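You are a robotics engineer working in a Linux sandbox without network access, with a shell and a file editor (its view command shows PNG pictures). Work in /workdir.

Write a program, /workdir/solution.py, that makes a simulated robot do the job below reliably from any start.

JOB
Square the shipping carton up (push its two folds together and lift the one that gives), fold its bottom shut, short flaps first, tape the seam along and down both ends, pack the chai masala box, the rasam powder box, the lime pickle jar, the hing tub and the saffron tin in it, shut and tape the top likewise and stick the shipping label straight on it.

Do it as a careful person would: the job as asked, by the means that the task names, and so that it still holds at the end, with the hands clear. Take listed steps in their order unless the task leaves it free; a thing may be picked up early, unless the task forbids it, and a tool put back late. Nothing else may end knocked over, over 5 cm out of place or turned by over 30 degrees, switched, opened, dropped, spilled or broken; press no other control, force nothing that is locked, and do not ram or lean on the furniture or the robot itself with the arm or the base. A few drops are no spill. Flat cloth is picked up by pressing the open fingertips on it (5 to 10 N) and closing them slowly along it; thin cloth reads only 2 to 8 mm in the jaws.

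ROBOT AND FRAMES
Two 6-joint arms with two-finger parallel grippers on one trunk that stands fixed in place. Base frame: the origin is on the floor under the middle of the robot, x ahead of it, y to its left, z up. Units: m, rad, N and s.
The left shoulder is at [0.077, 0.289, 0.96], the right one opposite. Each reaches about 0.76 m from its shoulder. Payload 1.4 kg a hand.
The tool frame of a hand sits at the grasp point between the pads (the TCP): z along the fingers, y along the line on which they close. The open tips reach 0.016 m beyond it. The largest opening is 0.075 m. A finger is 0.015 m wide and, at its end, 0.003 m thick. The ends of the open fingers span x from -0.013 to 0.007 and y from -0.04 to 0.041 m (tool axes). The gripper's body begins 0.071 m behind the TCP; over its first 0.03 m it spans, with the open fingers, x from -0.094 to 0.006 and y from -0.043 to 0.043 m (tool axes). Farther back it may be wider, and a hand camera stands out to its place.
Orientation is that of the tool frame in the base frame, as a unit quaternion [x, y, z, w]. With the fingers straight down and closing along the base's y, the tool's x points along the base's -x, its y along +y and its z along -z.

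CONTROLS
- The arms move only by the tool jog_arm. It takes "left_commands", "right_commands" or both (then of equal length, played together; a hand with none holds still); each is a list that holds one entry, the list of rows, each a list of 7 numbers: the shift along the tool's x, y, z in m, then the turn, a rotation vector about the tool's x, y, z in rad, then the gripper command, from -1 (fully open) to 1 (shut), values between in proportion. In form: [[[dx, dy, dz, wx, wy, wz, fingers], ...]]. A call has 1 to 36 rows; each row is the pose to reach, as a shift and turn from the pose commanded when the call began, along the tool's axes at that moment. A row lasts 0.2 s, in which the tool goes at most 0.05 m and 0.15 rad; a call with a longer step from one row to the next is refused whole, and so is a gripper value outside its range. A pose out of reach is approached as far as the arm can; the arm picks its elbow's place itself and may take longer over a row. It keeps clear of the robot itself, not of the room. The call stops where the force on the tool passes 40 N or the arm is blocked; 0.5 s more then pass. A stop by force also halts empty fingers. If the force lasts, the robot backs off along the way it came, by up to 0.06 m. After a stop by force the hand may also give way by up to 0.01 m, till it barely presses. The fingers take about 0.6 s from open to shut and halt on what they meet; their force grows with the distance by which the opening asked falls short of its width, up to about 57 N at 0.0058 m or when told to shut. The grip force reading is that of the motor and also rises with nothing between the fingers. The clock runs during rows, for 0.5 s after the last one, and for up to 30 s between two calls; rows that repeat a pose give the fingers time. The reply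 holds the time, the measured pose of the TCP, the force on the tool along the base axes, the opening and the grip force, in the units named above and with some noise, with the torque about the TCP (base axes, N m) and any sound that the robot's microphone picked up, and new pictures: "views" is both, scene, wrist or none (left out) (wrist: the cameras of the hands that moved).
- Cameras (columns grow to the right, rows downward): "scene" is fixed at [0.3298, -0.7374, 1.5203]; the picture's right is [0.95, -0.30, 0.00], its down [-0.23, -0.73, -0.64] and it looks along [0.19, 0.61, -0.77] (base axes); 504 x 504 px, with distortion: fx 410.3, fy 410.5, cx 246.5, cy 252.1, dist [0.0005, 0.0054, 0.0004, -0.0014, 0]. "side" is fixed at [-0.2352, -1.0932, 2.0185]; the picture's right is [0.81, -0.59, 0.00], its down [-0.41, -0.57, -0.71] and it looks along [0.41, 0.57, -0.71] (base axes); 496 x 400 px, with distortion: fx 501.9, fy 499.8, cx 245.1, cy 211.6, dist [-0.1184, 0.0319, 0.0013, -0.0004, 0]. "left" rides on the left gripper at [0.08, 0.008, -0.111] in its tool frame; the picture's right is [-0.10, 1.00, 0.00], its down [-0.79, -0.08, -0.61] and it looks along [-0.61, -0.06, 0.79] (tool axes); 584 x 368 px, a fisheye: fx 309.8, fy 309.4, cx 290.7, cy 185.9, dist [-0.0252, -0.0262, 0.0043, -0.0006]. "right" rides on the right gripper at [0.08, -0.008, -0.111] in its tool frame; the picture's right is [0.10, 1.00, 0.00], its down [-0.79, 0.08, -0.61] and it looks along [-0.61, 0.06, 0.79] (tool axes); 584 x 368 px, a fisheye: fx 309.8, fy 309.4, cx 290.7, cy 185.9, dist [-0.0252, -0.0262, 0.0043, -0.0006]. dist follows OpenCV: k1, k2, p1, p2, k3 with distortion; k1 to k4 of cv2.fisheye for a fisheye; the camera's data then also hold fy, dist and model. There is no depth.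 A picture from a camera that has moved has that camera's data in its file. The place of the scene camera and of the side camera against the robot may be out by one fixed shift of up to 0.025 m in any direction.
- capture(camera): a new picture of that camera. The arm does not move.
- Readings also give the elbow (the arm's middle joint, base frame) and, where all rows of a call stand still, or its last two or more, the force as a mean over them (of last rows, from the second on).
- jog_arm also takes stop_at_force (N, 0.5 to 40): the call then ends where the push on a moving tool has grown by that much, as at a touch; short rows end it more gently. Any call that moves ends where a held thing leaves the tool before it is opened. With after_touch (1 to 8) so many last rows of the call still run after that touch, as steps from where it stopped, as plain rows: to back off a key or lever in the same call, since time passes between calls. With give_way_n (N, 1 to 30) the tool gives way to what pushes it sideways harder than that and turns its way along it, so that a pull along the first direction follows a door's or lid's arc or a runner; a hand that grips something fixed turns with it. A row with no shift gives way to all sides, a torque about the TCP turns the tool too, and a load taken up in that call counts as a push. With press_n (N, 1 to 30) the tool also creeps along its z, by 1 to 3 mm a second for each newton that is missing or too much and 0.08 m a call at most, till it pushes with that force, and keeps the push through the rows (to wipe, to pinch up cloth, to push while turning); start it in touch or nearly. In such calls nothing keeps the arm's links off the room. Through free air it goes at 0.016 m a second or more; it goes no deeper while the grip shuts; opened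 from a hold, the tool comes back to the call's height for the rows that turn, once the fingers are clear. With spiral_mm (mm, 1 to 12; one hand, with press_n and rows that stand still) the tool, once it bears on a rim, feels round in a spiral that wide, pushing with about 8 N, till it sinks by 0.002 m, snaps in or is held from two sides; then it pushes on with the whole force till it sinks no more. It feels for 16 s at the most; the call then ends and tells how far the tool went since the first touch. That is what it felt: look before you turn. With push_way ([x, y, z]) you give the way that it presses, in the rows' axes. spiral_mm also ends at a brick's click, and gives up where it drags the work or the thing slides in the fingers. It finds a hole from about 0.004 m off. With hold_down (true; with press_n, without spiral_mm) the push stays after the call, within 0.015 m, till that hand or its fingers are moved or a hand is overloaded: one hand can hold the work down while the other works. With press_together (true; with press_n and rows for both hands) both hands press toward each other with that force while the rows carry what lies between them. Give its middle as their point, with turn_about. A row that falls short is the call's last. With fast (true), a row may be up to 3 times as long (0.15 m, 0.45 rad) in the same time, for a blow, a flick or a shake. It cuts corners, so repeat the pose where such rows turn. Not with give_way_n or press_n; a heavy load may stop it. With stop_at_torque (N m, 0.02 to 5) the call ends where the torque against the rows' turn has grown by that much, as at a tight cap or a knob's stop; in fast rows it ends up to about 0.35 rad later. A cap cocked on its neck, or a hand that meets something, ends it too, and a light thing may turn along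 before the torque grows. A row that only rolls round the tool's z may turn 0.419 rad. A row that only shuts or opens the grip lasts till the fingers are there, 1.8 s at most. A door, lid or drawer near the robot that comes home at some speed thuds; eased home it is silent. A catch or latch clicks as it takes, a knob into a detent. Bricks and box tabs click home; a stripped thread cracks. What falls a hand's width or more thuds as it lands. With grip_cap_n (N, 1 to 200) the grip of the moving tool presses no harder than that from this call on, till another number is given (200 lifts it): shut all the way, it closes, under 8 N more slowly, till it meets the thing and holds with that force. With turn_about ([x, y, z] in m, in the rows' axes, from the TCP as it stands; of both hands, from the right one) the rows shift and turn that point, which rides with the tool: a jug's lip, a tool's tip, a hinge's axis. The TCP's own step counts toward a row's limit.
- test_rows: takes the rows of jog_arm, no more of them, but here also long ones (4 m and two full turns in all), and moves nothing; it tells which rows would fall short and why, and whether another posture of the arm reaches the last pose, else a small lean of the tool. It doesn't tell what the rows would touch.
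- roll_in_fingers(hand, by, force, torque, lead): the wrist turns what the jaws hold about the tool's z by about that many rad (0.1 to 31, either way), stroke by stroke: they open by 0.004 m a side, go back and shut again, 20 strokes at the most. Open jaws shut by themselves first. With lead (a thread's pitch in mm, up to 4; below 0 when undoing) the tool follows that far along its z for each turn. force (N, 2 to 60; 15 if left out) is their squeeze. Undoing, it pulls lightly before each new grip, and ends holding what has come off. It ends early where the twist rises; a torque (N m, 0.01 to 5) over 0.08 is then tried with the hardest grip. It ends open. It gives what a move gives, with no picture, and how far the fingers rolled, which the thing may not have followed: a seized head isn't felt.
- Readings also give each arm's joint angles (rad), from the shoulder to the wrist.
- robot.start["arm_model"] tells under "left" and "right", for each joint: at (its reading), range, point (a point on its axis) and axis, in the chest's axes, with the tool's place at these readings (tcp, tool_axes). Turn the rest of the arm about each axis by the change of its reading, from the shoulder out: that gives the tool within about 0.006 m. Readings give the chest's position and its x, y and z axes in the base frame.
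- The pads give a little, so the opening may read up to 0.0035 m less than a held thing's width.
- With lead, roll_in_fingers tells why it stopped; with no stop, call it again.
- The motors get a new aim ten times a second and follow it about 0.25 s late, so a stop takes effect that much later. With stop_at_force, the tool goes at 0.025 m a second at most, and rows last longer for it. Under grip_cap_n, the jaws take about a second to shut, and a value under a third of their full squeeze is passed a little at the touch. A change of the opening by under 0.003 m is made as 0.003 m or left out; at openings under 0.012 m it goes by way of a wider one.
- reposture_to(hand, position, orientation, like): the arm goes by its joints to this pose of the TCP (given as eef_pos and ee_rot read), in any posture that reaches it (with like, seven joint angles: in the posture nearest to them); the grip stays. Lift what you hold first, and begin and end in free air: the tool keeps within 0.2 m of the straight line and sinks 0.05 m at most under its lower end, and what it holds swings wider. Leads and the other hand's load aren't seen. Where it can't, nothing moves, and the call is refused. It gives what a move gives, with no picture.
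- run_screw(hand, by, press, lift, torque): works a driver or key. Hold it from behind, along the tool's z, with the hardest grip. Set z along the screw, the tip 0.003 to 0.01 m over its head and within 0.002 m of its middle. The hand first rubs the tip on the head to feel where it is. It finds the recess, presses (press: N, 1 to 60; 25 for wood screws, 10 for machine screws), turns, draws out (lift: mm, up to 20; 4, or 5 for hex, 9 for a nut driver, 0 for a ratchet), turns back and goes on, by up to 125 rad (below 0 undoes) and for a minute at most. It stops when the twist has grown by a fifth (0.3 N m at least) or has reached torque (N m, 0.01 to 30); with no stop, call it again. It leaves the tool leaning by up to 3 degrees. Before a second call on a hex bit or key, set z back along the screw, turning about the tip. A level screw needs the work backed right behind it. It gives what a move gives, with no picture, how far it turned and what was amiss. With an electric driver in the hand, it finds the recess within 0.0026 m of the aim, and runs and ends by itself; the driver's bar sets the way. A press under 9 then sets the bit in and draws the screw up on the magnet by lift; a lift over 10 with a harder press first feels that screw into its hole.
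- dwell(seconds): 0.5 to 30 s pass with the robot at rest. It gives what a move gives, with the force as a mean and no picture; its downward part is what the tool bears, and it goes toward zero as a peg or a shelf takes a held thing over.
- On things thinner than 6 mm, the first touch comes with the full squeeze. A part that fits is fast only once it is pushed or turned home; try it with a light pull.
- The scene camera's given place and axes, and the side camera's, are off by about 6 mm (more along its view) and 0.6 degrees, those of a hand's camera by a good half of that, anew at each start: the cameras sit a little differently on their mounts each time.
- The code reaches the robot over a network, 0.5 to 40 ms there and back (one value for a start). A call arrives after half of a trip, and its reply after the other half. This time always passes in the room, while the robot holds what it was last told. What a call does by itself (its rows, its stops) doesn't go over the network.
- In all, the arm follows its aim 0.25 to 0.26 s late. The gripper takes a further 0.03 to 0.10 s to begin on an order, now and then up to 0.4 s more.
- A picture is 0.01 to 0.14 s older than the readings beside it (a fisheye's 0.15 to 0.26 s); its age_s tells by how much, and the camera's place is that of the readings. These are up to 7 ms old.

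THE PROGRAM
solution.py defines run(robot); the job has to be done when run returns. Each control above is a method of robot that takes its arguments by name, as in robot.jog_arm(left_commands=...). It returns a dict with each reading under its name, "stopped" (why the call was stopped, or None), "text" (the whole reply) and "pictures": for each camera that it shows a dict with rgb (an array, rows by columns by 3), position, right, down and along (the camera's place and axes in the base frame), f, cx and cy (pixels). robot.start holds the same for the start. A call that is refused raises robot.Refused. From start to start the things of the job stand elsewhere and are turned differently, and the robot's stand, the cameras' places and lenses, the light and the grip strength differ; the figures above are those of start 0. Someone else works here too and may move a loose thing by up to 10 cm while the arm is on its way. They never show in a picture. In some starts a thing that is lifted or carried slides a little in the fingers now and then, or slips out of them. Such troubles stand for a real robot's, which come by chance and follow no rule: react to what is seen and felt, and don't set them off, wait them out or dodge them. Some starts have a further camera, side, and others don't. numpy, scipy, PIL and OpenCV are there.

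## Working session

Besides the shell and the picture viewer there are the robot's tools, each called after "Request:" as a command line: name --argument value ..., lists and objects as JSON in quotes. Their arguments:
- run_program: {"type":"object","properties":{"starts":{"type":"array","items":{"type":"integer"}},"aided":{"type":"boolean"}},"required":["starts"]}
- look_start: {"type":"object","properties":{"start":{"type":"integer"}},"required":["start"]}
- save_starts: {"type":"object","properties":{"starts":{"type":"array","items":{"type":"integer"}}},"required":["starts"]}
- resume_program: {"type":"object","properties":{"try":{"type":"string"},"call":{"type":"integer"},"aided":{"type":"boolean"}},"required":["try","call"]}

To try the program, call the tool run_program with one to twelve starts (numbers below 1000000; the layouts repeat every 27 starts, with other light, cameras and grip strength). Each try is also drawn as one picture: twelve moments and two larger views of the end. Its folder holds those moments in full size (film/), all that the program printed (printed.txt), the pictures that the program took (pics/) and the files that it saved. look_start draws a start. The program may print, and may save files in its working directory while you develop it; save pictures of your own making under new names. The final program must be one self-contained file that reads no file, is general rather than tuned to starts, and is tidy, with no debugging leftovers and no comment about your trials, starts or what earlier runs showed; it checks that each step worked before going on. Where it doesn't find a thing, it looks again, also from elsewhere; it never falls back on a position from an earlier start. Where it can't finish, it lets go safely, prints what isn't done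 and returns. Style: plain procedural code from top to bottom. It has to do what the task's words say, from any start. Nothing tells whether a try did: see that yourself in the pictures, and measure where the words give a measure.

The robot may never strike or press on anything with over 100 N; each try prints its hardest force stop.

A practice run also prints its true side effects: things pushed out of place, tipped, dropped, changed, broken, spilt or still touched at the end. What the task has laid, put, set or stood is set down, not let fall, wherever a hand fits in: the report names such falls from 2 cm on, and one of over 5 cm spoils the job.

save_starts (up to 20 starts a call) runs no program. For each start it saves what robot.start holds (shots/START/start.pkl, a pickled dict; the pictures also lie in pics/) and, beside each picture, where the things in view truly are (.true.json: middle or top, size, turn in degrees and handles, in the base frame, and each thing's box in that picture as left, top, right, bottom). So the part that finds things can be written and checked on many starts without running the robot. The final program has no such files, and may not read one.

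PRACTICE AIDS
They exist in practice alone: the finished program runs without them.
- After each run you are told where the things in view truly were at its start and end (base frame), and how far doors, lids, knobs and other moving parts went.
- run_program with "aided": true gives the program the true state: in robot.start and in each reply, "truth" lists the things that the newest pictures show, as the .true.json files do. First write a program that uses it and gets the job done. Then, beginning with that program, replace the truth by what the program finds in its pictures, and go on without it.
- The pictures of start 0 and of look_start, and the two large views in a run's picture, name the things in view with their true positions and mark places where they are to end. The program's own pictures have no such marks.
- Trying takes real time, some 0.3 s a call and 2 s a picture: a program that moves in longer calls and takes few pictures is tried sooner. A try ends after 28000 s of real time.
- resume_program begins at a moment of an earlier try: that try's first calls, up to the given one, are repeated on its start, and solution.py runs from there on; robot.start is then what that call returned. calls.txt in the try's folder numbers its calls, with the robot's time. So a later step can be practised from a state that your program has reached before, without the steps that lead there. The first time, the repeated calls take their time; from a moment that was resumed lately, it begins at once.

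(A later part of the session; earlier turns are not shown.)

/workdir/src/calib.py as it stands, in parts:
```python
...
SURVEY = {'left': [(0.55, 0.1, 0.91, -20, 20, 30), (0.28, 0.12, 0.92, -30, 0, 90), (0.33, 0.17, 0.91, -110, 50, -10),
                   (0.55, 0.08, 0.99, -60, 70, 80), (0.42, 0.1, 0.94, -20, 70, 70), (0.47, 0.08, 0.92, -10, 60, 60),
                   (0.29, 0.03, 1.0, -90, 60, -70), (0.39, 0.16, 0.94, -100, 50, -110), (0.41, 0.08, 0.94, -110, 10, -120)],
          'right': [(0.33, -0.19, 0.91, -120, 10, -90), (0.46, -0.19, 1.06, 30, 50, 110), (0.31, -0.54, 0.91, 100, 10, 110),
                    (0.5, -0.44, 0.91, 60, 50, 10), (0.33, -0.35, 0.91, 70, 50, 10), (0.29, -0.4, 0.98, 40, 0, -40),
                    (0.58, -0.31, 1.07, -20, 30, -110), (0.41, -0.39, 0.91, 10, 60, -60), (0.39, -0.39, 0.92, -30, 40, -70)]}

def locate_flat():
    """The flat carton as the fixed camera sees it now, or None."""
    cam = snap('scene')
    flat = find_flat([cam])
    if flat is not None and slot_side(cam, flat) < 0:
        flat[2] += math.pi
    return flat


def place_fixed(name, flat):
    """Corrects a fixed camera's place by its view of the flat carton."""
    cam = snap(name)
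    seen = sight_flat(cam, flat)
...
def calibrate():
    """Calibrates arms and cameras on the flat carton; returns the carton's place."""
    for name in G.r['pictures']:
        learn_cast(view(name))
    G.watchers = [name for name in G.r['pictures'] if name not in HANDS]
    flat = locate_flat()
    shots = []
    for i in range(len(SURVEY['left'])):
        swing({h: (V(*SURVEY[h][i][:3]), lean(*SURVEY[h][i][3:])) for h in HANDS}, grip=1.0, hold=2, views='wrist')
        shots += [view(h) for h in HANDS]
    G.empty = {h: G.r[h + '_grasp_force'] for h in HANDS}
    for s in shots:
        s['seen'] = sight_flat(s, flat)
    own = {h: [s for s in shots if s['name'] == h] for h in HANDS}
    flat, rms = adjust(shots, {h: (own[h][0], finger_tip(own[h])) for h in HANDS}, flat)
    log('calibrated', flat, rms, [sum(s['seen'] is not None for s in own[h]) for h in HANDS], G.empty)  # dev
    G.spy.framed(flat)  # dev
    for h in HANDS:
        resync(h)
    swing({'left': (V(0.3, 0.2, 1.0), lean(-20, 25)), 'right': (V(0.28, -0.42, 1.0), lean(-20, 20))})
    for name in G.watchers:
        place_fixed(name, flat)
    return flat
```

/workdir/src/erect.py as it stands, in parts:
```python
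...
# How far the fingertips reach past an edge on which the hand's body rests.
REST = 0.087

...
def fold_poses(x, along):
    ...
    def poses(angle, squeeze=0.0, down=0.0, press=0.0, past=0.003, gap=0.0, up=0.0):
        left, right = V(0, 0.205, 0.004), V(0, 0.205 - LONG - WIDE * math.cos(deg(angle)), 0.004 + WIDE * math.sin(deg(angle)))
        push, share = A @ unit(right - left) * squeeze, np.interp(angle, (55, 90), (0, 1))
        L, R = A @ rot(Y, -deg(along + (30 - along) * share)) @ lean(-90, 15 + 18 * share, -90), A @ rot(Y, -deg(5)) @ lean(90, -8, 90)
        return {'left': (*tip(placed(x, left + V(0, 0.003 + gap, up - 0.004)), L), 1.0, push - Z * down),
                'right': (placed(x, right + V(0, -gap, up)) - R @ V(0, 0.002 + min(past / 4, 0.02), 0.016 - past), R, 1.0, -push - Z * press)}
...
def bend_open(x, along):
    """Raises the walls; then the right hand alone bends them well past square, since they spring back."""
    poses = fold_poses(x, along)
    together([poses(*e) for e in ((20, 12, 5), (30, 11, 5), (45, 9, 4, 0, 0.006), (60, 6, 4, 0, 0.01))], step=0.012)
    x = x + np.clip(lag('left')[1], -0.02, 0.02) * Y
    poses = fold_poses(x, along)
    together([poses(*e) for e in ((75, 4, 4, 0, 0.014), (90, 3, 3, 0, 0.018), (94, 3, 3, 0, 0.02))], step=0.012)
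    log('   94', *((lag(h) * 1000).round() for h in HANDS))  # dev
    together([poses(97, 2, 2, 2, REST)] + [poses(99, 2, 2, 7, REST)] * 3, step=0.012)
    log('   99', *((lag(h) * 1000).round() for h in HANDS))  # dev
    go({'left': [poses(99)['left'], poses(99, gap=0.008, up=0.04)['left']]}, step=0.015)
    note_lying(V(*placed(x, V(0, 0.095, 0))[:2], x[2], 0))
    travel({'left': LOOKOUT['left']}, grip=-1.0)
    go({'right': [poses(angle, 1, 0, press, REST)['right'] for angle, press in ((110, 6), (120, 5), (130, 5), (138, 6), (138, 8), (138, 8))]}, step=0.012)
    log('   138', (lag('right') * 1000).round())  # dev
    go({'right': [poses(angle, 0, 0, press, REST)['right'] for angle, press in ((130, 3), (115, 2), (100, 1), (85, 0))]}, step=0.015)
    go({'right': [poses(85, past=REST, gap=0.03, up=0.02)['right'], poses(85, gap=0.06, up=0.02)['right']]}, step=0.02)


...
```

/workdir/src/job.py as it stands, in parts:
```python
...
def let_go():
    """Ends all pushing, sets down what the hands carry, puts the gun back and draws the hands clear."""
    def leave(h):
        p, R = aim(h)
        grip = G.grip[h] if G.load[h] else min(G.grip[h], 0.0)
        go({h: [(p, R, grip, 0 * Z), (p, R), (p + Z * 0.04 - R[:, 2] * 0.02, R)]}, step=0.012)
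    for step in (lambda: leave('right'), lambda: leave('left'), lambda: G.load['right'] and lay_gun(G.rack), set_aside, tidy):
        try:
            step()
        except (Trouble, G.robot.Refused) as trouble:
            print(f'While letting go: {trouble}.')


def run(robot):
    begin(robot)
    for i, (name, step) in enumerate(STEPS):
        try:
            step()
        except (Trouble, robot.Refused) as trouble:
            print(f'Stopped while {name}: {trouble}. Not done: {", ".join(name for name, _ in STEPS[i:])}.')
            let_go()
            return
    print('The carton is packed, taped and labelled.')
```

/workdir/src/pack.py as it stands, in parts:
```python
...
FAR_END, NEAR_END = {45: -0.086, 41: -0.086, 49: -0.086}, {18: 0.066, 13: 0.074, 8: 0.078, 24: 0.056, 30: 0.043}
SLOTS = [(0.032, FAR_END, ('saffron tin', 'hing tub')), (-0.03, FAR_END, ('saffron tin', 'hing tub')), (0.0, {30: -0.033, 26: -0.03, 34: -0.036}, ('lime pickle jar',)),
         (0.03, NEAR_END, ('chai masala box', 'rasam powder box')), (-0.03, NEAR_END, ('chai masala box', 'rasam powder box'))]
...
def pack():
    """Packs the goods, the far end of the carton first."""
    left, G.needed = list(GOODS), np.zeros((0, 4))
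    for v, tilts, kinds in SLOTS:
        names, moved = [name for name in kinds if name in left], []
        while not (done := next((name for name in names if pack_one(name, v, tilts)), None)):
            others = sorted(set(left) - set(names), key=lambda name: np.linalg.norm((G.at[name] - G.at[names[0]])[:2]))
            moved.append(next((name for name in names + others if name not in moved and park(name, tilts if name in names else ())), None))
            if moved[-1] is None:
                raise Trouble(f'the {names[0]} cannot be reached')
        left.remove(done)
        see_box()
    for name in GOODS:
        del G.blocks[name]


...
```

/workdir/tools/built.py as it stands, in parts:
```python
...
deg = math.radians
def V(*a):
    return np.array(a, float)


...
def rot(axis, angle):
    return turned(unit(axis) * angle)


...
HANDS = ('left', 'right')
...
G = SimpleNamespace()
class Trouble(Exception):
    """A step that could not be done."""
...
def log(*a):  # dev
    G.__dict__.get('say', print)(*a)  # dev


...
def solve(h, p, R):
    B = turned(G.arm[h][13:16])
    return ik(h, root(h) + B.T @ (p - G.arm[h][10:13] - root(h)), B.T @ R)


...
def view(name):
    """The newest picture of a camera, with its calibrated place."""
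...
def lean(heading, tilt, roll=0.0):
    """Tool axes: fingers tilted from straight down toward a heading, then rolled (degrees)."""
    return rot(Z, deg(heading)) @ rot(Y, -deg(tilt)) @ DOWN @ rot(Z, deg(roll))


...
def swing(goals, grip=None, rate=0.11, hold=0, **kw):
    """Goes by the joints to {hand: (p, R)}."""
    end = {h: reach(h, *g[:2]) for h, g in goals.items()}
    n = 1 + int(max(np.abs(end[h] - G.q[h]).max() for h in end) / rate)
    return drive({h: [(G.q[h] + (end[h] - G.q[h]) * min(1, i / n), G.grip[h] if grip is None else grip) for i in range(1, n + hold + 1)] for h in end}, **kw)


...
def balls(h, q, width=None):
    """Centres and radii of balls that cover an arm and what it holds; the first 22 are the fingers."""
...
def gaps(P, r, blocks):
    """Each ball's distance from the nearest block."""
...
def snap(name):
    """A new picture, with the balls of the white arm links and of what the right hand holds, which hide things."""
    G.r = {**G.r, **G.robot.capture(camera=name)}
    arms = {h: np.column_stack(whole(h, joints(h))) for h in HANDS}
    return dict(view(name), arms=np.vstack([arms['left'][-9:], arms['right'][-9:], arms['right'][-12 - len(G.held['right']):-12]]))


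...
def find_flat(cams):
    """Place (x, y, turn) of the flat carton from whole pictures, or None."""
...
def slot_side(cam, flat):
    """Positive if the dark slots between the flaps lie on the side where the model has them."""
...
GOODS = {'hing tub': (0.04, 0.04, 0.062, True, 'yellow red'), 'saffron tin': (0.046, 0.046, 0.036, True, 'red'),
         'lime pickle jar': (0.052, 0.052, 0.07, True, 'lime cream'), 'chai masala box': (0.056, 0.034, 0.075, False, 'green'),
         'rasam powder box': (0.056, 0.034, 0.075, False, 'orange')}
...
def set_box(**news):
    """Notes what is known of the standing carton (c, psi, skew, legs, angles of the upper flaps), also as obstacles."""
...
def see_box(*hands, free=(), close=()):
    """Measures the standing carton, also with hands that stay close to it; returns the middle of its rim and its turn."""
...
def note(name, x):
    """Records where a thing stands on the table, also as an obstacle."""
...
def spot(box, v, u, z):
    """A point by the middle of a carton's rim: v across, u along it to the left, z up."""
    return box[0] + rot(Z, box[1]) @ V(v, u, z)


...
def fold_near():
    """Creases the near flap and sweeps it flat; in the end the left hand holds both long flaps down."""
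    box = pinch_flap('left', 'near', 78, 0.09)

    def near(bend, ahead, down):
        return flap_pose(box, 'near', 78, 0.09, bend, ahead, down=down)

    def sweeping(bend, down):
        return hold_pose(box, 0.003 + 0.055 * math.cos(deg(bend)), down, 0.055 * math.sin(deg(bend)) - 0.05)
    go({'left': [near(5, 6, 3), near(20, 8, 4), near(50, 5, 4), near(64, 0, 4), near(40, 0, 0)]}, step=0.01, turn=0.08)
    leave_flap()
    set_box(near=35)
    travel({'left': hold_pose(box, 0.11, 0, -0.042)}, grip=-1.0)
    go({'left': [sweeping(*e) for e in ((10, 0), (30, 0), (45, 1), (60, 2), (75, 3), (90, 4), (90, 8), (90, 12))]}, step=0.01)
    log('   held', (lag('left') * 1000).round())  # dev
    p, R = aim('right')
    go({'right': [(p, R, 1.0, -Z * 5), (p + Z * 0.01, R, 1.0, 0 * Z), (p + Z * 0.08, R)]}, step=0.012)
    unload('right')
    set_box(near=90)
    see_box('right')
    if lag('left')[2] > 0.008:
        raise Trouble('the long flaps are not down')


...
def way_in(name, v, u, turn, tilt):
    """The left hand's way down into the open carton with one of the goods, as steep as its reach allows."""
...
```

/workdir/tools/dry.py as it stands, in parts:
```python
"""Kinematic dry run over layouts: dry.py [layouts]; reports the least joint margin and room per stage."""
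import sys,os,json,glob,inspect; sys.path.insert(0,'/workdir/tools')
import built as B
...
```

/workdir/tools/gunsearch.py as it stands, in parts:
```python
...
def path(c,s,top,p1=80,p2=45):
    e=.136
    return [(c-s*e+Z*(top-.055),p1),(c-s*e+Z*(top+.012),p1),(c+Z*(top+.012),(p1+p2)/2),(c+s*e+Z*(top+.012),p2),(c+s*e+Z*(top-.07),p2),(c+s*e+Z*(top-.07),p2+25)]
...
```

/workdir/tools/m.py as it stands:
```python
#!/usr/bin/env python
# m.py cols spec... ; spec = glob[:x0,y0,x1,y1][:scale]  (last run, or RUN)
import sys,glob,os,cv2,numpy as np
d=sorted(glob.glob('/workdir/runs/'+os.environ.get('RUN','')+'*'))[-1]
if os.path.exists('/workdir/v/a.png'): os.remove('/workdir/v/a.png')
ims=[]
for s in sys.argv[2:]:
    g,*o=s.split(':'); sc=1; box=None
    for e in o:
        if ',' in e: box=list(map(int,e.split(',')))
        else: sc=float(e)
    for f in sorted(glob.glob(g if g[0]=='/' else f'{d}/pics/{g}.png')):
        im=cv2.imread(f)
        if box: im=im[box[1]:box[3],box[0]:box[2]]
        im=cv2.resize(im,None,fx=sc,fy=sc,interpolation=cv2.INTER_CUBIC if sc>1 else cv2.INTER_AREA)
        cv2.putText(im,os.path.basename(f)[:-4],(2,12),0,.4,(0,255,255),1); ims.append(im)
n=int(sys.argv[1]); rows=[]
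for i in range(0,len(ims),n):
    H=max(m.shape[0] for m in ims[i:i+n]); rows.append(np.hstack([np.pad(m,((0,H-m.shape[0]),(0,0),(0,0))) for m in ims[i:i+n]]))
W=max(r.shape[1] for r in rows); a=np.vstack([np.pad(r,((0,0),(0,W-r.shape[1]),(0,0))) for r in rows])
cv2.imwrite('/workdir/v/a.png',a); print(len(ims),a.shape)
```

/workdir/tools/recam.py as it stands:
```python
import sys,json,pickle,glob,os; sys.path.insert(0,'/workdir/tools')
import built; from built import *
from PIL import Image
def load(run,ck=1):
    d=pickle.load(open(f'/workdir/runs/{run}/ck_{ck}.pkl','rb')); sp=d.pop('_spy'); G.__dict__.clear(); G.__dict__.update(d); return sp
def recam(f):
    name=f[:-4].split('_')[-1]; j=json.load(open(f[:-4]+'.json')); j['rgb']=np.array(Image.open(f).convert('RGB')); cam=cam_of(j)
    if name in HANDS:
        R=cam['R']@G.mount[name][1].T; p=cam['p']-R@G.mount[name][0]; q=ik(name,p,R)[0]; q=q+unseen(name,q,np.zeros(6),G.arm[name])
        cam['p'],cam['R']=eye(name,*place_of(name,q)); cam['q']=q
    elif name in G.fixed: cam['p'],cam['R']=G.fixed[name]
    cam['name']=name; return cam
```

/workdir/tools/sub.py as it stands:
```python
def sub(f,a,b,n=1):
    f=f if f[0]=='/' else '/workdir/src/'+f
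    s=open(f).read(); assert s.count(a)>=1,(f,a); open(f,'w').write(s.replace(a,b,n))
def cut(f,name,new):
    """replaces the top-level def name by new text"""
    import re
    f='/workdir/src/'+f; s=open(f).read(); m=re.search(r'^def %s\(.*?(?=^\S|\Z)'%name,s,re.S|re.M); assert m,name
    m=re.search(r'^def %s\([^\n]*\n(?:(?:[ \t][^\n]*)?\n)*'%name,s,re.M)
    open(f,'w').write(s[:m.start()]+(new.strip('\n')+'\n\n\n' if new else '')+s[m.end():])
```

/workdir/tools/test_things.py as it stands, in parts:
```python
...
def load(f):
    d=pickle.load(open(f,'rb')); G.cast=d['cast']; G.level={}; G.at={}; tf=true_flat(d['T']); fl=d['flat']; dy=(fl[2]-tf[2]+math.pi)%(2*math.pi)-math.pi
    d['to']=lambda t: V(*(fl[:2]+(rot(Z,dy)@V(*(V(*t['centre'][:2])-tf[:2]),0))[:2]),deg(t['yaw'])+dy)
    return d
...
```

Request:
resume_program --try "095_start10" --call 156 --aided true

```text
start 10: the program ran to its end; ended at 249 s after 16 calls; force stops 0; side effects: none; picture: runs/097_start10/film.png
truly, at the start (base frame, m): shipping carton middle [0.461, -0.184, 0.742], turned -97.0 degrees; chai masala box middle [0.31, -0.04, 0.777], turned -100.0 degrees; shipping carton inside top [0.417, -0.179, 0.828], turned -97.0 degrees; rasam powder box middle [0.37, 0.296, 0.777], turned 147.0 degrees; lime pickle jar middle [0.373, 0.054, 0.775], turned -50.0 degrees; hing tub middle [0.345, 0.139, 0.771], turned 12.0 degrees; saffron tin middle [0.602, 0.187, 0.758], turned 177.0 degrees; shipping label middle [0.525, 0.056, 0.815], turned -78.0 degrees; shipping carton left bottom flap middle [0.377, -0.138, 0.749], turned to 0.0 degrees (shut 90.0, open 0.0); shipping carton front bottom flap middle [0.368, -0.172, 0.742], turned to 0.0 degrees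 (shut 90.0, open 0.0); shipping carton left wall middle [0.466, -0.15, 0.749], turned to 2.0 degrees (shut 90.0, open 0.0); shipping carton back bottom flap middle [0.346, -0.341, 0.752], turned to 0.0 degrees (shut 90.0, open 0.0); label feeder middle [0.55, 0.062, 0.777], turned -78.0 degrees; shipping carton right bottom flap middle [0.346, -0.376, 0.745], turned to -0.0 degrees (shut 90.0, open 0.0); shipping carton back wall middle [0.439, -0.353, 0.752], turned to 178.0 degrees (shut 90.0, open 0.0); shipping carton left top flap middle [0.555, -0.161, 0.749], turned to 0.0 degrees (shut 90.0, open 0.0)
truly, at the end (base frame, m): shipping carton middle [0.428, -0.169, 0.742], turned -92.0 degrees; chai masala box middle [0.493, 0.265, 0.777], turned -96.0 degrees; shipping carton inside top [0.383, -0.168, 0.828], turned -92.0 degrees; rasam powder box middle [0.37, 0.296, 0.777], turned 147.0 degrees; lime pickle jar middle [0.611, 0.302, 0.775], turned -5.0 degrees; hing tub middle [0.345, 0.139, 0.771], turned 12.0 degrees; saffron tin middle [0.602, 0.187, 0.758], turned 177.0 degrees; shipping label middle [0.525, 0.056, 0.815], turned -78.0 degrees; shipping carton right wall middle [0.423, -0.314, 0.825], turned to 74.3 degrees (shut 90.0, open 0.0); shipping carton right top flap middle [0.513, -0.316, 0.825], turned to 1.1 degrees (shut 90.0, open 0.0); shipping carton right bottom flap middle [0.333, -0.311, 0.825], turned to -0.0 degrees (shut 90.0, open 0.0); shipping carton back wall middle [0.426, -0.215, 0.909], turned to 105.7 degrees (shut 90.0, open 0.0); shipping carton back top flap middle [0.52, -0.218, 0.91], turned to -1.2 degrees (shut 90.0, open 0.0); shipping carton back bottom flap middle [0.333, -0.212, 0.909], turned to -0.0 degrees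 (shut 90.0, open 0.0); shipping carton left bottom flap middle [0.341, -0.067, 0.826], turned to -0.0 degrees (shut 90.0, open 0.0); shipping carton front top flap middle [0.522, -0.172, 0.742], turned to 0.1 degrees (shut 90.0, open 0.0)
truly, parts that move: shipping carton left bottom flap turns from 90 (shut) to 0 (open) degrees: 0 at the start, 0 to 0 on the way, -0 at the end; shipping carton front bottom flap turns from 90 (shut) to 0 (open) degrees: 0 at the start, 0 to 0.1 on the way, 0.1 at the end; shipping carton left wall turns from 90 (shut) to 0 (open) degrees: 2 at the start, 2 to 99.6 on the way, 99.6 at the end; shipping carton back bottom flap turns from 90 (shut) to 0 (open) degrees: 0 at the start, 0 to 0 on the way, -0 at the end; shipping carton right bottom flap turns from 90 (shut) to 0 (open) degrees: -0 at the start, -0 to -0 on the way, -0 at the end; shipping carton back wall turns from 90 (shut) to 0 (open) degrees: 178 at the start, 45 to 178 on the way, 105.7 at the end; shipping carton left top flap turns from 90 (shut) to 0 (open) degrees: 0 at the start, 0 to 0 on the way, 0 at the end; shipping carton right wall turns from 90 (shut) to 0 (open) degrees: 15.3 at the start, 15.3 to 135 on the way, 74.3 at the end
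```

```bash
cd /workdir; grep -v "! eased" runs/097_start10/log.txt | cut -c1-200 | tail -14; python3 tools/m.py 4 $(ls runs/097_start10/pics/*side.png | tail -4 | sed 's#^#/workdir/#; s#$#:100,40,360,290#') $(ls runs/097_start10/pics/*scene.png | tail -4 | sed 's#^#/workdir/#; s#$#:100,100,425,425:0.8#')
```

```text
[158 234s]    94 [-3.  3.  4.] [-2. -2.  3.]
[160 234s]     l [ -2. 218.   4.] lag [-3.  3.  4.] r [ -1. -28. 158.] lag [-2. -2.  3.]  [0.428, -0.177, 0.744] yaw -91 tilt 1
[161 236s]    99 [-2.  4.  4.] [-1. -2. 11.]
[163 236s]     l [ -1. 219.   4.] lag [-2.  4.  4.] r [  6. -36. 100.] lag [-1. -2. 11.] leftW=97 [0.428, -0.177, 0.744] yaw -91 tilt 1
[166 244s]    138 [  0. -39.  15.]
[168 244s]     l [-135.  391.  287.] lag [ 2. -5.  0.] r [ 7. 23. 51.] lag [  0. -39.  15.] backT=-3 [0.428, -0.178, 0.748] yaw -92 tilt 3
[172 249s]    free l [-135.  391.  288.] lag [ 3. -5.  1.] r [   5. -106.  192.] lag [ 6. -1.  1.]  [0.428, -0.169, 0.742] yaw -92 tilt 0
8 (510, 1040, 3)
```

View /workdir/v/a.png

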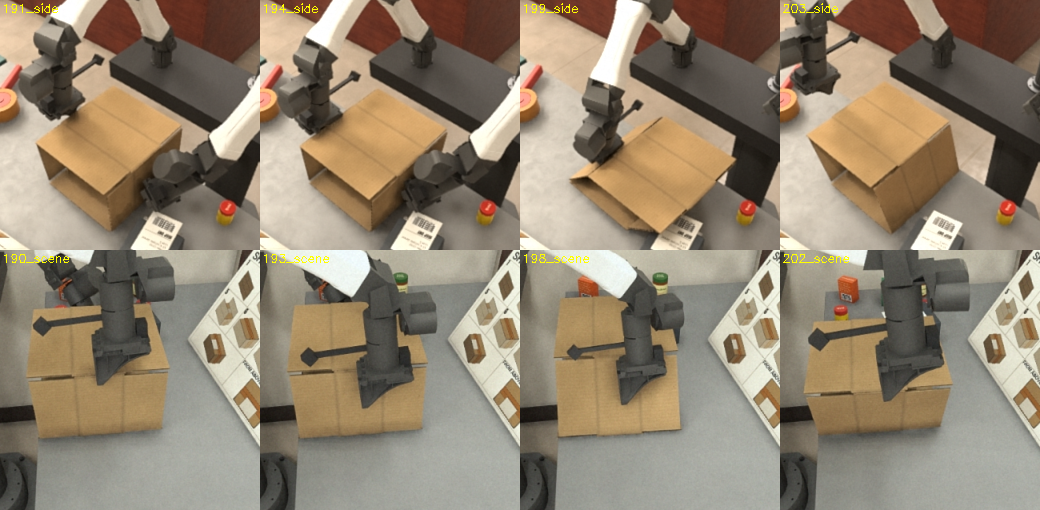

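```bash
cd /workdir; python3 - <<'E'
import sys; sys.path.insert(0,'/workdir/tools')
from sub import *
sub('erect.py',"""        L, R = A @ rot(Y, -deg(along + (30 - along) * share)) @ lean(-90, 15 + 18 * share, -90), A @ rot(Y, -deg(5)) @ lean(90, -8, 90)
""","""        tilt = max(8, angle - 100)
        L, R = A @ rot(Y, -deg(along + (30 - along) * share)) @ lean(-90, 15 + 18 * share, -90), A @ rot(Y, -deg(5)) @ lean(90, -tilt, 90)
        past = min(past, REST - 0.021 * math.tan(deg(tilt)))
""")
sub('erect.py','REST = 0.087','REST = 0.084')
sub('erect.py',"((110, 6), (120, 5), (130, 5), (138, 6), (138, 8), (138, 8))","((110, 6), (120, 5), (130, 5), (137, 6), (137, 8), (137, 8))")
E
python3 tools/build.py; grep -n "def \|argv\|environ" tools/dry.py | head -50; V=0 LAST=2 python3 tools/dry.py 10 1 16 7 0 12 2>&1 | cut -c1-200 | tail -40
```

```text
5:def truth(s):
11:    def __getattr__(s,n): return lambda *a,**k: None
12:def dry(s,verbose=False,last=99):
16:    def fdrive(track,again=0,**kw):
24:                if m<w[0]: w[0]=m; w[3]=f'j{np.argmin(np.minimum(q-LIM[:,0]-V(0,0,.205,0,0,0),LIM[:,1]-q))+1}'+(f' {q.round(2)} {p.round(3)}' if 'Q' in os.environ else '')
31:    def cal():
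37:    def thing(c,n,*a):
43:    def sflat(g):
45:    def sbox(*hands,free=(),close=()):
52:    def fpick(name,choose):
53:        def ch(x):
59:    def fplaces():
61:        if 'WORK' in os.environ: G.work=V(*eval(os.environ['WORK']))
63:    def freach(h,p,R):
76:ORIG=(B.crack,B.pick); OP=B.choose_places; OR=B.reach; EE=int(os.environ.get('EE',2)); MM=float(os.environ.get('MM',.085)); GG=float(os.environ.get('GG',.002))
79:    for s in map(int,sys.argv[1:]): dry(s,'V' in os.environ,int(os.environ.get('LAST',99)))
         put chai masala box 0.033 [0. 0. 0.]
         drag [ 0.441 -0.288 -0.034] 0.025 0 {'left': [array([12., 10.]), array([12., 10.])], 'right': [array([12., 30.]), array([ 2., 20.])]}
         short of [-0.  0. -0.] [-0.  0.  0.]
         crack 29 0.418 0.0 0.035
         94 [0. 0. 0.] [0. 0. 0.]
         99 [0. 0. 0.] [0. 0. 0.]
         138 [0. 0. 0.]
         pinch 0.003 58
0 [ 0.453 -0.28 ] [ 0.443 -0.14 ] 116s |  | eased 
         clear 0.024572717874818614 0.07434152815195867
         places [ 0.453 -0.28 ] [ 0.443 -0.14 ] [ 0.43   -0.65    0.4363] [ 0.338  0.356 -0.84 ]
         gun at hover [0. 0. 0.] 1 1
         gripped gun 0.0215 58
         in the way ['lime pickle jar']
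         gripped lime pickle jar 0.051 0.052
         put lime pickle jar 0.051 [0. 0. 0.]
         drag [ 0.528 -0.24   0.   ] 0.023 0 {'left': [array([12., 20.]), array([12., 10.])], 'right': [array([12., 10.]), array([12., 30.])]}
         short of [-0.  0.  0.] [-0.  0. -0.]
         crack 29 0.418 0.0 0.035
         94 [0. 0. 0.] [0. 0. 0.]
         99 [0. 0. 0.] [0. 0. 0.]
         138 [0. 0. 0.]
         pinch 0.003 58
12 [ 0.445 -0.22 ] [ 0.44 -0.14] 134s |  | eased 
         clear 0.025091994133589278 0.08258769989893223
         places [ 0.445 -0.22 ] [ 0.44 -0.14] [ 0.43   -0.61    0.5236] [ 0.292  0.458 -0.738]
         gun at hover [0. 0. 0.] 1 1
         gripped gun 0.0215 58
         drag [ 0.513 -0.077  1.478] 0.025 -0.05 {'left': [array([12., 10.]), array([12., 30.])], 'right': [array([12., 10.]), array([12., 10.])]}
         in the way ['hing tub']
         gripped hing tub 0.039 0.04
         put hing tub 0.039 [0. 0. 0.]
         short of [-0. -0.  0.] [-0.  0. -0.]
         drag [ 0.445 -0.22   0.785] 0.025 0 {'left': [array([ 12., -10.]), array([12., 10.])], 'right': [array([-10.,  10.]), array([12., 20.])]}
         short of [-0.  0. -0.] [-0.  0.  0.]
         crack 29 0.418 0.0 0.035
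         94 [0. 0. 0.] [0. 0. 0.]
         99 [0. 0. 0.] [0. 0. 0.]
         138 [0. 0. 0.]
         pinch 0.003 58
```

```bash
cd /workdir; (LAST=2 python3 tools/dry.py $(seq 0 13) > /tmp/d1 2>&1 & LAST=2 python3 tools/dry.py $(seq 14 26) > /tmp/d2 2>&1; wait); cat /tmp/d1 /tmp/d2 | cut -c1-200; V=1 LAST=0 python3 tools/dry.py 10 11 1 16 24 7 | grep -E "clear|places"
```

```text
0 [ 0.453 -0.28 ] [ 0.443 -0.14 ] 116s |  | eased 
         clear 0.024572717874818614 0.07434152815195867
1 [ 0.42 -0.32] [ 0.44 -0.14] 131s |  | eased 
         clear 0.01902133826811337 0.02018439906202224
2 [ 0.47 -0.22] [ 0.445 -0.14 ] 127s |  | eased 
         clear 0.020329183784629536 0.0924157581674173
3 [ 0.445 -0.3  ] [ 0.44 -0.14] 118s |  | eased 
         clear 0.020552395076725266 0.031122547185221495
4 [ 0.47 -0.22] [ 0.44 -0.14] 115s |  | eased 
         clear 0.06662875390249154 0.06053571098150136
5 [ 0.47 -0.24] [ 0.44 -0.14] 119s |  | eased 
         clear 0.0194383507154451 0.04069046568438946
6 [ 0.47 -0.22] [ 0.447 -0.14 ] 115s |  | eased 
         clear 0.019211722205494816 0.09328736217629986
7 [ 0.42 -0.3 ] [ 0.44 -0.14] 115s |  | eased 
         clear 0.01858400203430885 0.053762295664382995
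8 [ 0.42 -0.22] [ 0.44 -0.14] 117s |  | eased 
         clear 0.024952113488865217 0.0362169982016636
9 [ 0.42 -0.26] [ 0.44 -0.14] 114s |  | eased 
         clear 0.018832722083096345 0.046782461625148875
10 [ 0.42 -0.32] [ 0.41 -0.15] 117s |  | eased 
         clear 0.013724571018419285 0.01410693558167236
11 [ 0.47 -0.32] [ 0.44 -0.14] 131s |  | eased 
         clear 0.007068011530618007 0.009247693054594545
12 [ 0.445 -0.22 ] [ 0.44 -0.14] 134s |  | eased 
         clear 0.025091994133589278 0.08258769989893223
13 [ 0.445 -0.22 ] [ 0.44 -0.14] 148s |  | eased 
         clear 0.020331264260604463 0.07101483804962402
14 [ 0.47 -0.22] [ 0.44 -0.14] 103s |  | eased 
         clear 0.03001118991540898 0.10443114514081248
15 [ 0.47 -0.22] [ 0.44 -0.14] 116s |  | eased 
         clear 0.031021612580521295 0.12053890760622178
16 [ 0.47 -0.3 ] [ 0.44 -0.14] 117s |  | eased 
         clear 0.024954853586000306 0.024551393851941473
17 [ 0.42 -0.22] [ 0.44 -0.14] 142s |  | eased 
         clear 0.023780934166007572 0.0745357964522731
18 [ 0.42 -0.22] [ 0.44 -0.14] 138s |  | eased 
         clear 0.027720018726587636 0.07686755367868463
19 [ 0.445 -0.22 ] [ 0.44 -0.14] 128s |  | eased 
         clear 0.03989962278558592 0.11157405209802142
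20 [ 0.47 -0.24] [ 0.44 -0.14] 114s |  | eased 
         clear 0.025414127580299872 0.03216792503064708
21 [ 0.445 -0.22 ] [ 0.44 -0.14] 125s |  | eased 
         clear 0.02280511196648126 0.07372261960097407
22 [ 0.42 -0.22] [ 0.44 -0.14] 127s |  | eased 
         clear 0.03804689038904002 0.08475456118725629
23 [ 0.42 -0.32] [ 0.44 -0.14] 132s |  | eased 
         clear 0.031092430205226854 0.04611947933274954
24 [ 0.47 -0.24] [ 0.44 -0.14] 115s |  | eased 
         clear 0.025472218394975977 0.010318866549184888
25 [ 0.47 -0.22] [ 0.44 -0.14] 128s |  | eased 
         clear 0.03187320980215303 0.09601761330824964
26 [ 0.445 -0.22 ] [ 0.44 -0.14] 118s |  | eased 
         clear 0.02012720576431637 0.0935016232422808
         clear 0.013724571018419285 0.01410693558167236
         places [ 0.42 -0.32] [ 0.41 -0.15] [ 0.43   -0.67    0.4363] [ 0.278  0.356 -0.838]
         clear 0.007068011530618007 0.009247693054594545
         places [ 0.47 -0.32] [ 0.44 -0.14] [ 0.43   -0.67    0.4363] [ 0.242  0.358 -0.836]
         clear 0.01902133826811337 0.02018439906202224
         places [ 0.42 -0.32] [ 0.44 -0.14] [ 0.43   -0.67    0.4363] [ 0.286  0.356 -0.846]
         clear 0.024954853586000306 0.024551393851941473
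         places [ 0.47 -0.3 ] [ 0.44 -0.14] [ 0.43   -0.65    0.4363] [ 0.3   0.4  -0.76]
         clear 0.025472218394975977 0.010318866549184888
         places [ 0.47 -0.24] [ 0.44 -0.14] [ 0.43   -0.61    0.5236] [ 0.3   0.4  -0.76]
         clear 0.01858400203430885 0.053762295664382995
         places [ 0.42 -0.3 ] [ 0.44 -0.14] [ 0.43   -0.65    0.4363] [ 0.304  0.36  -0.84 ]
```

```bash
cd /workdir; cat > /tmp/w.py <<'E'
import pickle,glob,sys
for run in ('094_start12',):
    for f in sorted(glob.glob(f'/workdir/runs/{run}/d_*.pkl')+glob.glob(f'/workdir/runs/{run}/ck_*.pkl'),key=lambda f:__import__('os').path.getmtime(f)):
        d=pickle.load(open(f,'rb')); T=d['T'] if 'T' in d else d['_spy']['T']
        print(f.split('/')[-1],T.get('lime pickle jar',{}).get('centre'),end=' | ')
E
python3 /tmp/w.py; echo; ls runs/094_start0/pics | grep -v json | tail -12 | tr '\n' ' '; tail -5 runs/094_start0/calls.txt; grep -E "in the way|gripped" runs/094_start0/log.txt; python3 tools/m.py 4 $(ls runs/094_start0/pics/*scene.png | tail -4 | sed 's#^#/workdir/#; s#$#:100,40,400,290#')  $(ls runs/094_start12/pics/*scene.png | tail -4 | sed 's#^#/workdir/#; s#$#:100,40,400,290#')
```

```text
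ck_1.pkl [0.429, 0.172, 0.775] | d_lying_109.pkl [0.429, 0.172, 0.775] | ck_2.pkl [0.429, 0.172, 0.775] | d_box_119.pkl [0.429, 0.172, 0.775] | ck_3.pkl [0.429, 0.172, 0.775] | d_box_128.pkl [0.429, 0.172, 0.775] | d_box_136.pkl [0.429, 0.172, 0.775] | d_box_147.pkl [0.429, 0.172, 0.775] | d_box_155.pkl [0.429, 0.172, 0.775] | d_box_166.pkl [0.429, 0.172, 0.775] | d_box_177.pkl [0.429, 0.172, 0.775] | ck_4.pkl [0.429, 0.172, 0.775] | d_box_199.pkl [0.429, 0.172, 0.775] | d_box_207.pkl [0.429, 0.172, 0.775] | d_box_235.pkl [0.429, 0.172, 0.775] | d_box_243.pkl [0.429, 0.172, 0.775] | ck_5.pkl [0.429, 0.172, 0.775] | d_box_256.pkl [0.429, 0.172, 0.775] | d_box_268.pkl [0.429, 0.172, 0.775] | ck_6.pkl [0.429, 0.172, 0.775] | d_box_290.pkl [0.429, 0.172, 0.775] | d_box_312.pkl [0.429, 0.172, 0.775] | 
024_left.png 025_right.png 027_left.png 028_right.png 029_scene.png 030_side.png 035_right.png 036_scene.png 037_side.png 056_left.png 057_scene.png 058_side.png 44 77.7 s jog_arm
45 78.7 s jog_arm
46 78.7 s capture
47 78.8 s capture
48 78.8 s capture
[34 64s]    gripped gun 0.0219 57.1
[42 74s]    in the way ['lime pickle jar']
8 (500, 1200, 3)
```

View /workdir/v/a.png

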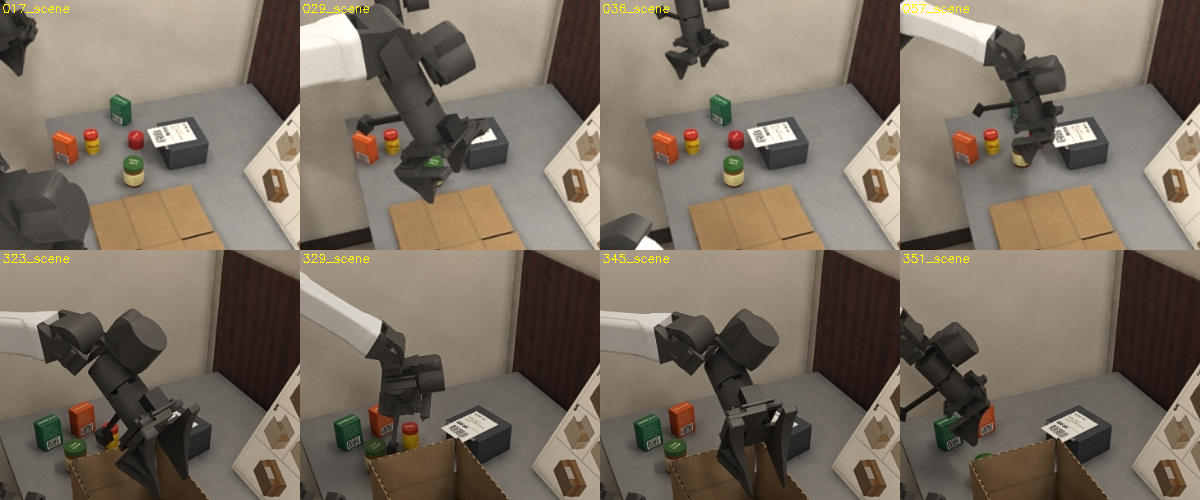

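```bash
cd /workdir; for f in runs/0[89]*/log.txt; do grep -H -B3 -A2 "held thing left" $f | cut -c6-170; done | head -60; grep -l "held thing left" runs/*/printed.txt
```

```text
087_start5/log.txt-[176 321s]    gun at hover [-0.002 -0.     0.02 ] 0.9916 0.8496
087_start5/log.txt-[176 321s]      err gun [-3.  1.] 0 tilt 0
087_start5/log.txt-[180 326s]    gripped gun 0.0219 58.4
087_start5/log.txt:[181 328s]    >> stopped in row 5 (right hand): the held thing left the tool; the commanded pose is now the measured  [0.1, -0.7, 3.5] [-0.1, 0.2,
087_start5/log.txt-[217 384s] TROUBLE the tape would not stick
090_start5/log.txt-[254 454s]    >> heard: snap
090_start5/log.txt-[257 460s]    laid False
090_start5/log.txt-[260 460s]    box [ 0.422 -0.127] 47 1.00/0.98 err [0. 1.] 1 | 
090_start5/log.txt:[261 466s]    >> heard: thud | stopped in row 25 (right hand): the held thing left the tool; the commanded pose is now the measured one [0.2, 0.4,
090_start5/log.txt-[270 481s]    found gun [ 0.634  -0.7768 -1.6271] 0.31 0.69
090_start5/log.txt-[278 495s]    found gun [ 0.6262 -0.7812 -1.6713] 0.31 0.69
```

```bash
cd /workdir; python3 - <<'E'
import sys; sys.path.insert(0,'/workdir/tools')
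from sub import *
cut('calib.py','locate_flat','''
def locate_flat():
    """The flat carton as the fixed camera sees it; where it does not, it looks again with the hands drawn back."""
    for _ in range(3):
        cam = snap('scene')
        flat = find_flat([cam])
        if flat is not None:
            flat[2] += math.pi * (slot_side(cam, flat) < 0)
            return flat
        swing(ASIDE)
    raise Trouble('the flat carton is not to be seen')
''')
sub('calib.py','''

def locate_flat''','''ASIDE = {'left': (V(0.3, 0.2, 1.0), lean(-20, 25)), 'right': (V(0.28, -0.42, 1.0), lean(-20, 20))}


def locate_flat''')
sub('calib.py','''    flat = locate_flat()
    shots = []
    for i in range(len(SURVEY['left'])):
        swing({h: (V(*SURVEY[h][i][:3]), lean(*SURVEY[h][i][3:])) for h in HANDS}, grip=1.0, hold=2, views='wrist')
        shots += [view(h) for h in HANDS]
    G.empty = {h: G.r[h + '_grasp_force'] for h in HANDS}
''','''    flat = locate_flat()
    for _ in range(3):
        shots, before = [], flat
        for i in range(len(SURVEY['left'])):
            swing({h: (V(*SURVEY[h][i][:3]), lean(*SURVEY[h][i][3:])) for h in HANDS}, grip=1.0, hold=2, views='wrist')
            shots += [view(h) for h in HANDS]
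        G.empty = {h: G.r[h + '_grasp_force'] for h in HANDS}
        swing(ASIDE)
        flat = locate_flat()
        log('   flat again', before, flat)  # dev
        if np.linalg.norm((flat - before)[:2]) < 0.018 and math.cos(flat[2] - before[2]) > 0.995:
            break
''')
sub('calib.py','''    swing({'left': (V(0.3, 0.2, 1.0), lean(-20, 25)), 'right': (V(0.28, -0.42, 1.0), lean(-20, 20))})
''','')
sub('pack.py',"        see_box()\n","        see_box('right')\n")
sub('job.py',"except (Trouble, robot.Refused) as trouble:","except Exception as trouble:")
sub('job.py',"except (Trouble, G.robot.Refused) as trouble:","except Exception as trouble:")
E
python3 tools/build.py; sed -n 1,80p tools/dry.py | cut -c1-250
```

```text
"""Kinematic dry run over layouts: dry.py [layouts]; reports the least joint margin and room per stage."""
import sys,os,json,glob,inspect; sys.path.insert(0,'/workdir/tools')
import built as B
from built import *
def truth(s):
    T={}
    for f in glob.glob(f'/workdir/shots/{s}/pics/*.true.json'):
        for t in json.load(open(f))['things']: T[t['name']]=t
    return T
class Quiet:
    def __getattr__(s,n): return lambda *a,**k: None
def dry(s,verbose=False,last=99):
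    T=truth(s); st=pickle.load(open(f'/workdir/shots/{s}/start.pkl','rb')); G.__dict__.clear(); begin(SimpleNamespace(start=st)); G.r=dict(G.r); G.spy=Quiet(); G.watchers=[]; out=[]; worst={}; rows=[0]
    G.say=lambda *a: (out.append(' '.join(map(str,a))) if verbose or 'route' in str(a[0]) and a[2]>.005 or 'clear' in a[0] else None)
    b,l=T['shipping carton back wall'],T['shipping carton left wall']; u=unit((V(*l['centre'])-V(*b['centre']))*V(1,1,0)); flat=V(*(V(*b['centre'])+u*.085)[:2],math.atan2(u[1],u[0])-math.pi/2)
    def fdrive(track,again=0,**kw):
        who=[f.function for f in inspect.stack(0) if f.filename.endswith('built.py') and f.function not in('go','together','travel','fingers','settle','ease','rips','press','<genexpr>')][0]
        for h,tr in track.items():
            for e in tr[::2]+tr[-1:]:
                q=e[0]; G.grip[h]=e[1]; p,R=place_of(h,q); m=min((q-LIM[:,0]).min(),(LIM[:,1]-q).min(),q[2]-.24017); P,r=balls(h,q)
                near={n:gaps(P[22*(n in('table','feeder','label')):],r[22*(n in('table','feeder','label')):],[bl]).min() for n,bl in G.blocks.items() if n[:5] not in('wall ','flap ','carto') and not(n=='table' and len(G.held[h])) and not (who in('pic
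                o=other(h); M=whole(o,track[o][min(len(track[o])-1,[id(x) for x in tr].index(id(e)))][0] if o in track else G.q[o]); near['mate']=(np.linalg.norm(P[:,None]-M[0],axis=2)-r[:,None]-M[1]).min()
                n=min(near,key=near.get); w=worst.setdefault((stage[0],who,h[0]),[9,9,'',''])
                if m<w[0]: w[0]=m; w[3]=f'j{np.argmin(np.minimum(q-LIM[:,0]-V(0,0,.205,0,0,0),LIM[:,1]-q))+1}'+(f' {q.round(2)} {p.round(3)}' if 'Q' in os.environ else '')
                if near[n]<w[1]: w[1:3]=near[n],n
            G.q[h]=tr[-1][0]
        rows[0]+=len(tr)+2.5; G.heard+='rip'
        w=getattr(G,'want',.0215); G.r.update(left_width=w if who in('pick','put') else .003,right_width=.0215 if who=='take_gun' else .003,left_grasp_force=58,right_grasp_force=58)
        return True
    B.drive=fdrive; B.pose=aim; B.settle=lambda *a,**k:None; B.dwell=lambda t:None; B.snap=lambda n:None
    def cal():
        G.empty={h:45 for h in HANDS}; G.q={h:solve(h,*LOOKOUT[h])[0] for h in HANDS}; return flat
    B.calibrate=cal
    edge=EDGE.get(s%27,(.3,.4,-.76,.72))
    B.find_edge=lambda c,ax,lo,hi,al: edge[0] if ax==0 else edge[1] if lo>0 else edge[2]
    B.find_leaflet=lambda c: V(edge[3],-.22,0)
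    def thing(c,n,*a):
        G.cur=n
        if n in G.at: return G.at[n]
        t=T.get({'gun':'red tape gun','label':'shipping label'}.get(n,n)) or dict(centre=(flat[0],flat[1]-.32),yaw=10)
        return V(*t['centre'][:2],deg(wrap(t['yaw']+90*(n=='label'))))
    B.spot_thing=B.find_good=thing; B.find_label=lambda c,*a: G.at['label']; B.match=lambda c,sh,x,*a:(x,1,1)
    def sflat(g):
        look(*HANDS); G.blocks['carton']=block((*g[:2],TABLE+.007),g[2],(.272,.41,.014)); return V(*g)
    def sbox(*hands,free=(),close=()):
        look(*hands); G.box.sure=1
        for k in free:
            if k in('far','near') : G.box.flaps[k]=90
        return set_box()
    B.see_flat=sflat; B.see_box=sbox; B.see_lying=lambda g:(look(*HANDS) and g,1)
    ocrack,opick=ORIG; B.crack=lambda *a: ocrack(*a) or True
    def fpick(name,choose):
        def ch(x):
            g=choose(x); G.cur=name
            if g: G.want=g[3]-.001
            return g
        return opick(name,ch)
    B.pick=fpick; stage=[0]
    def fplaces():
        OP()
        if 'WORK' in os.environ: G.work=V(*eval(os.environ['WORK']))
    B.choose_places=fplaces
    def freach(h,p,R):
        q=OR(h,p,R)
        if G.eased>EE:
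            who=[f.function for f in inspect.stack(0) if f.filename.endswith('built.py') and f.function not in('go','together','travel','fingers','settle','ease','rips','press','<genexpr>','<dictcomp>')][0]
            k=f'{stage[0]}:{who}/{h[0]}'; eased[k]=max(eased.get(k,0),G.eased)
        return q
    B.roller_at=lambda box:(aim('right')[0]+aim('right')[1]@G.point['right']-box[0])@rot(Z,box[1])
    B.reach=freach; eased={}
    try:
        for i,(n,f) in enumerate(STEPS[:last+1]): stage[0]=i; f()
    except Trouble as e: out.append(f'TROUBLE {e} '+str({n[:4]:G.at[n].round(2).tolist() for n in (*GOODS,'label')}))
    bad=[f'{k[0]}:{k[1]}/{k[2]}'+(f' m{v[0]:.2f}{v[3]}' if v[0]<MM else '')+(f' {v[2]}{v[1]*1e3:.0f}' if v[1]<GG else '') for k,v in worst.items() if v[0]<MM or v[1]<GG]
    print(s,vars(G).get('bench'),vars(G).get('work'),f'{rows[0]*.2:.0f}s','|',', '.join(bad),'| eased',' '.join(f'{k}={v}' for k,v in eased.items())); [print('     ',o) for o in out]
ORIG=(B.crack,B.pick); OP=B.choose_places; OR=B.reach; EE=int(os.environ.get('EE',2)); MM=float(os.environ.get('MM',.085)); GG=float(os.environ.get('GG',.002))
EDGE=pickle.load(open('/workdir/data/edges.pkl','rb')) if os.path.exists('/workdir/data/edges.pkl') else {}
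if __name__=='__main__':
    for s in map(int,sys.argv[1:]): dry(s,'V' in os.environ,int(os.environ.get('LAST',99)))
```

```bash
cd /workdir; cat > /tmp/j.py <<'E'
import sys; sys.path.insert(0,'/workdir/tools')
from recam import *
load('094_start12',6); G.say=print
box=(G.box.c,G.box.psi); print(G.box)
for n in GOODS: G.blocks.pop(n,None)
def put_(n,v,u): p=spot(box,v,u,0); note(n,V(p[0],p[1],G.box.psi))
for cx,cy in ((0.44,-0.14),(0.425,-0.125),(0.455,-0.155),(.41,-.15)):
  set_box(c=V(cx,cy),psi=0); box=(G.box.c,0); put_('saffron tin',.032,-.086); put_('hing tub',-.03,-.086); print(cx,cy)
  for tilt,u in ((22,-.02),(26,-.03),(26,-.02),(30,-.033),(30,-.024),(34,-.036)):
    best=[]
    for turn in -90+V(0,5,-5,10,-10,15,-15,20):
        w=way_in('lime pickle jar',0,u,turn,tilt)[1:]; worst=(1,)
        for k,e in enumerate(w):
            q,m=solve('left',*e); P,r=balls('left',q,.064)
            worst=min(worst,((m-.06)*.08,'reach',k))
            for n,b in G.blocks.items():
                if n!='table': g=gaps(P,r,[b]); worst=min(worst,(g.min(),n,k,int(g.argmin())))
        best.append((round(worst[0],3),*worst[1:],turn))
    print('  ',tilt,u,max(best))
E
python3 /tmp/j.py | cut -c1-150
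```

```text
namespace(flaps={'left': 0, 'right': 0, 'far': 0, 'near': 0}, c=array([ 0.4463, -0.1411,  0.844 ]), psi=np.float64(0.0005562665502982789), skew=0.0, l
0.44 -0.14
   22 -0.02 (-0.029, 'reach', 1, np.float64(-70.0))
   26 -0.03 (-0.022, 'reach', 1, np.float64(-70.0))
   26 -0.02 (-0.016, 'reach', 1, np.float64(-70.0))
   30 -0.033 (-0.011, 'reach', 1, np.float64(-70.0))
   30 -0.024 (-0.006, 'reach', 1, np.float64(-70.0))
   34 -0.036 (np.float64(0.004), 'hing tub', 2, 12, np.float64(-70.0))
0.425 -0.125
   22 -0.02 (-0.013, 'reach', 1, np.float64(-70.0))
   26 -0.03 (-0.006, 'reach', 1, np.float64(-70.0))
   26 -0.02 (np.float64(-0.001), 'flap left', 2, 35, np.float64(-70.0))
   30 -0.033 (np.float64(0.007), 'hing tub', 2, 12, np.float64(-70.0))
   30 -0.024 (np.float64(-0.001), 'flap left', 1, 35, np.float64(-70.0))
   34 -0.036 (np.float64(0.004), 'hing tub', 2, 12, np.float64(-70.0))
0.455 -0.155
   22 -0.02 (-0.046, 'reach', 1, np.float64(-70.0))
   26 -0.03 (-0.039, 'reach', 1, np.float64(-70.0))
   26 -0.02 (-0.033, 'reach', 1, np.float64(-70.0))
   30 -0.033 (-0.027, 'reach', 1, np.float64(-70.0))
   30 -0.024 (-0.022, 'reach', 1, np.float64(-70.0))
   34 -0.036 (-0.016, 'reach', 1, np.float64(-70.0))
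0.41 -0.15
   22 -0.02 (-0.02, 'reach', 1, np.float64(-70.0))
   26 -0.03 (-0.013, 'reach', 1, np.float64(-70.0))
   26 -0.02 (-0.007, 'reach', 1, np.float64(-70.0))
   30 -0.033 (np.float64(0.007), 'hing tub', 2, 12, np.float64(-70.0))
   30 -0.024 (np.float64(-0.001), 'flap left', 1, 35, np.float64(-70.0))
   34 -0.036 (np.float64(0.004), 'hing tub', 2, 12, np.float64(-70.0))
```

```bash
cd /workdir; python3 - <<'E'
import sys; sys.path.insert(0,'/workdir/tools')
from sub import *
sub('pack.py',"{30: -0.033, 26: -0.03, 34: -0.036}","{30: -0.033, 26: -0.03, 34: -0.036, 38: -0.04}")
E
python3 tools/build.py "last=10,watch=(3,5,7)"
```

```text
(no output)
```

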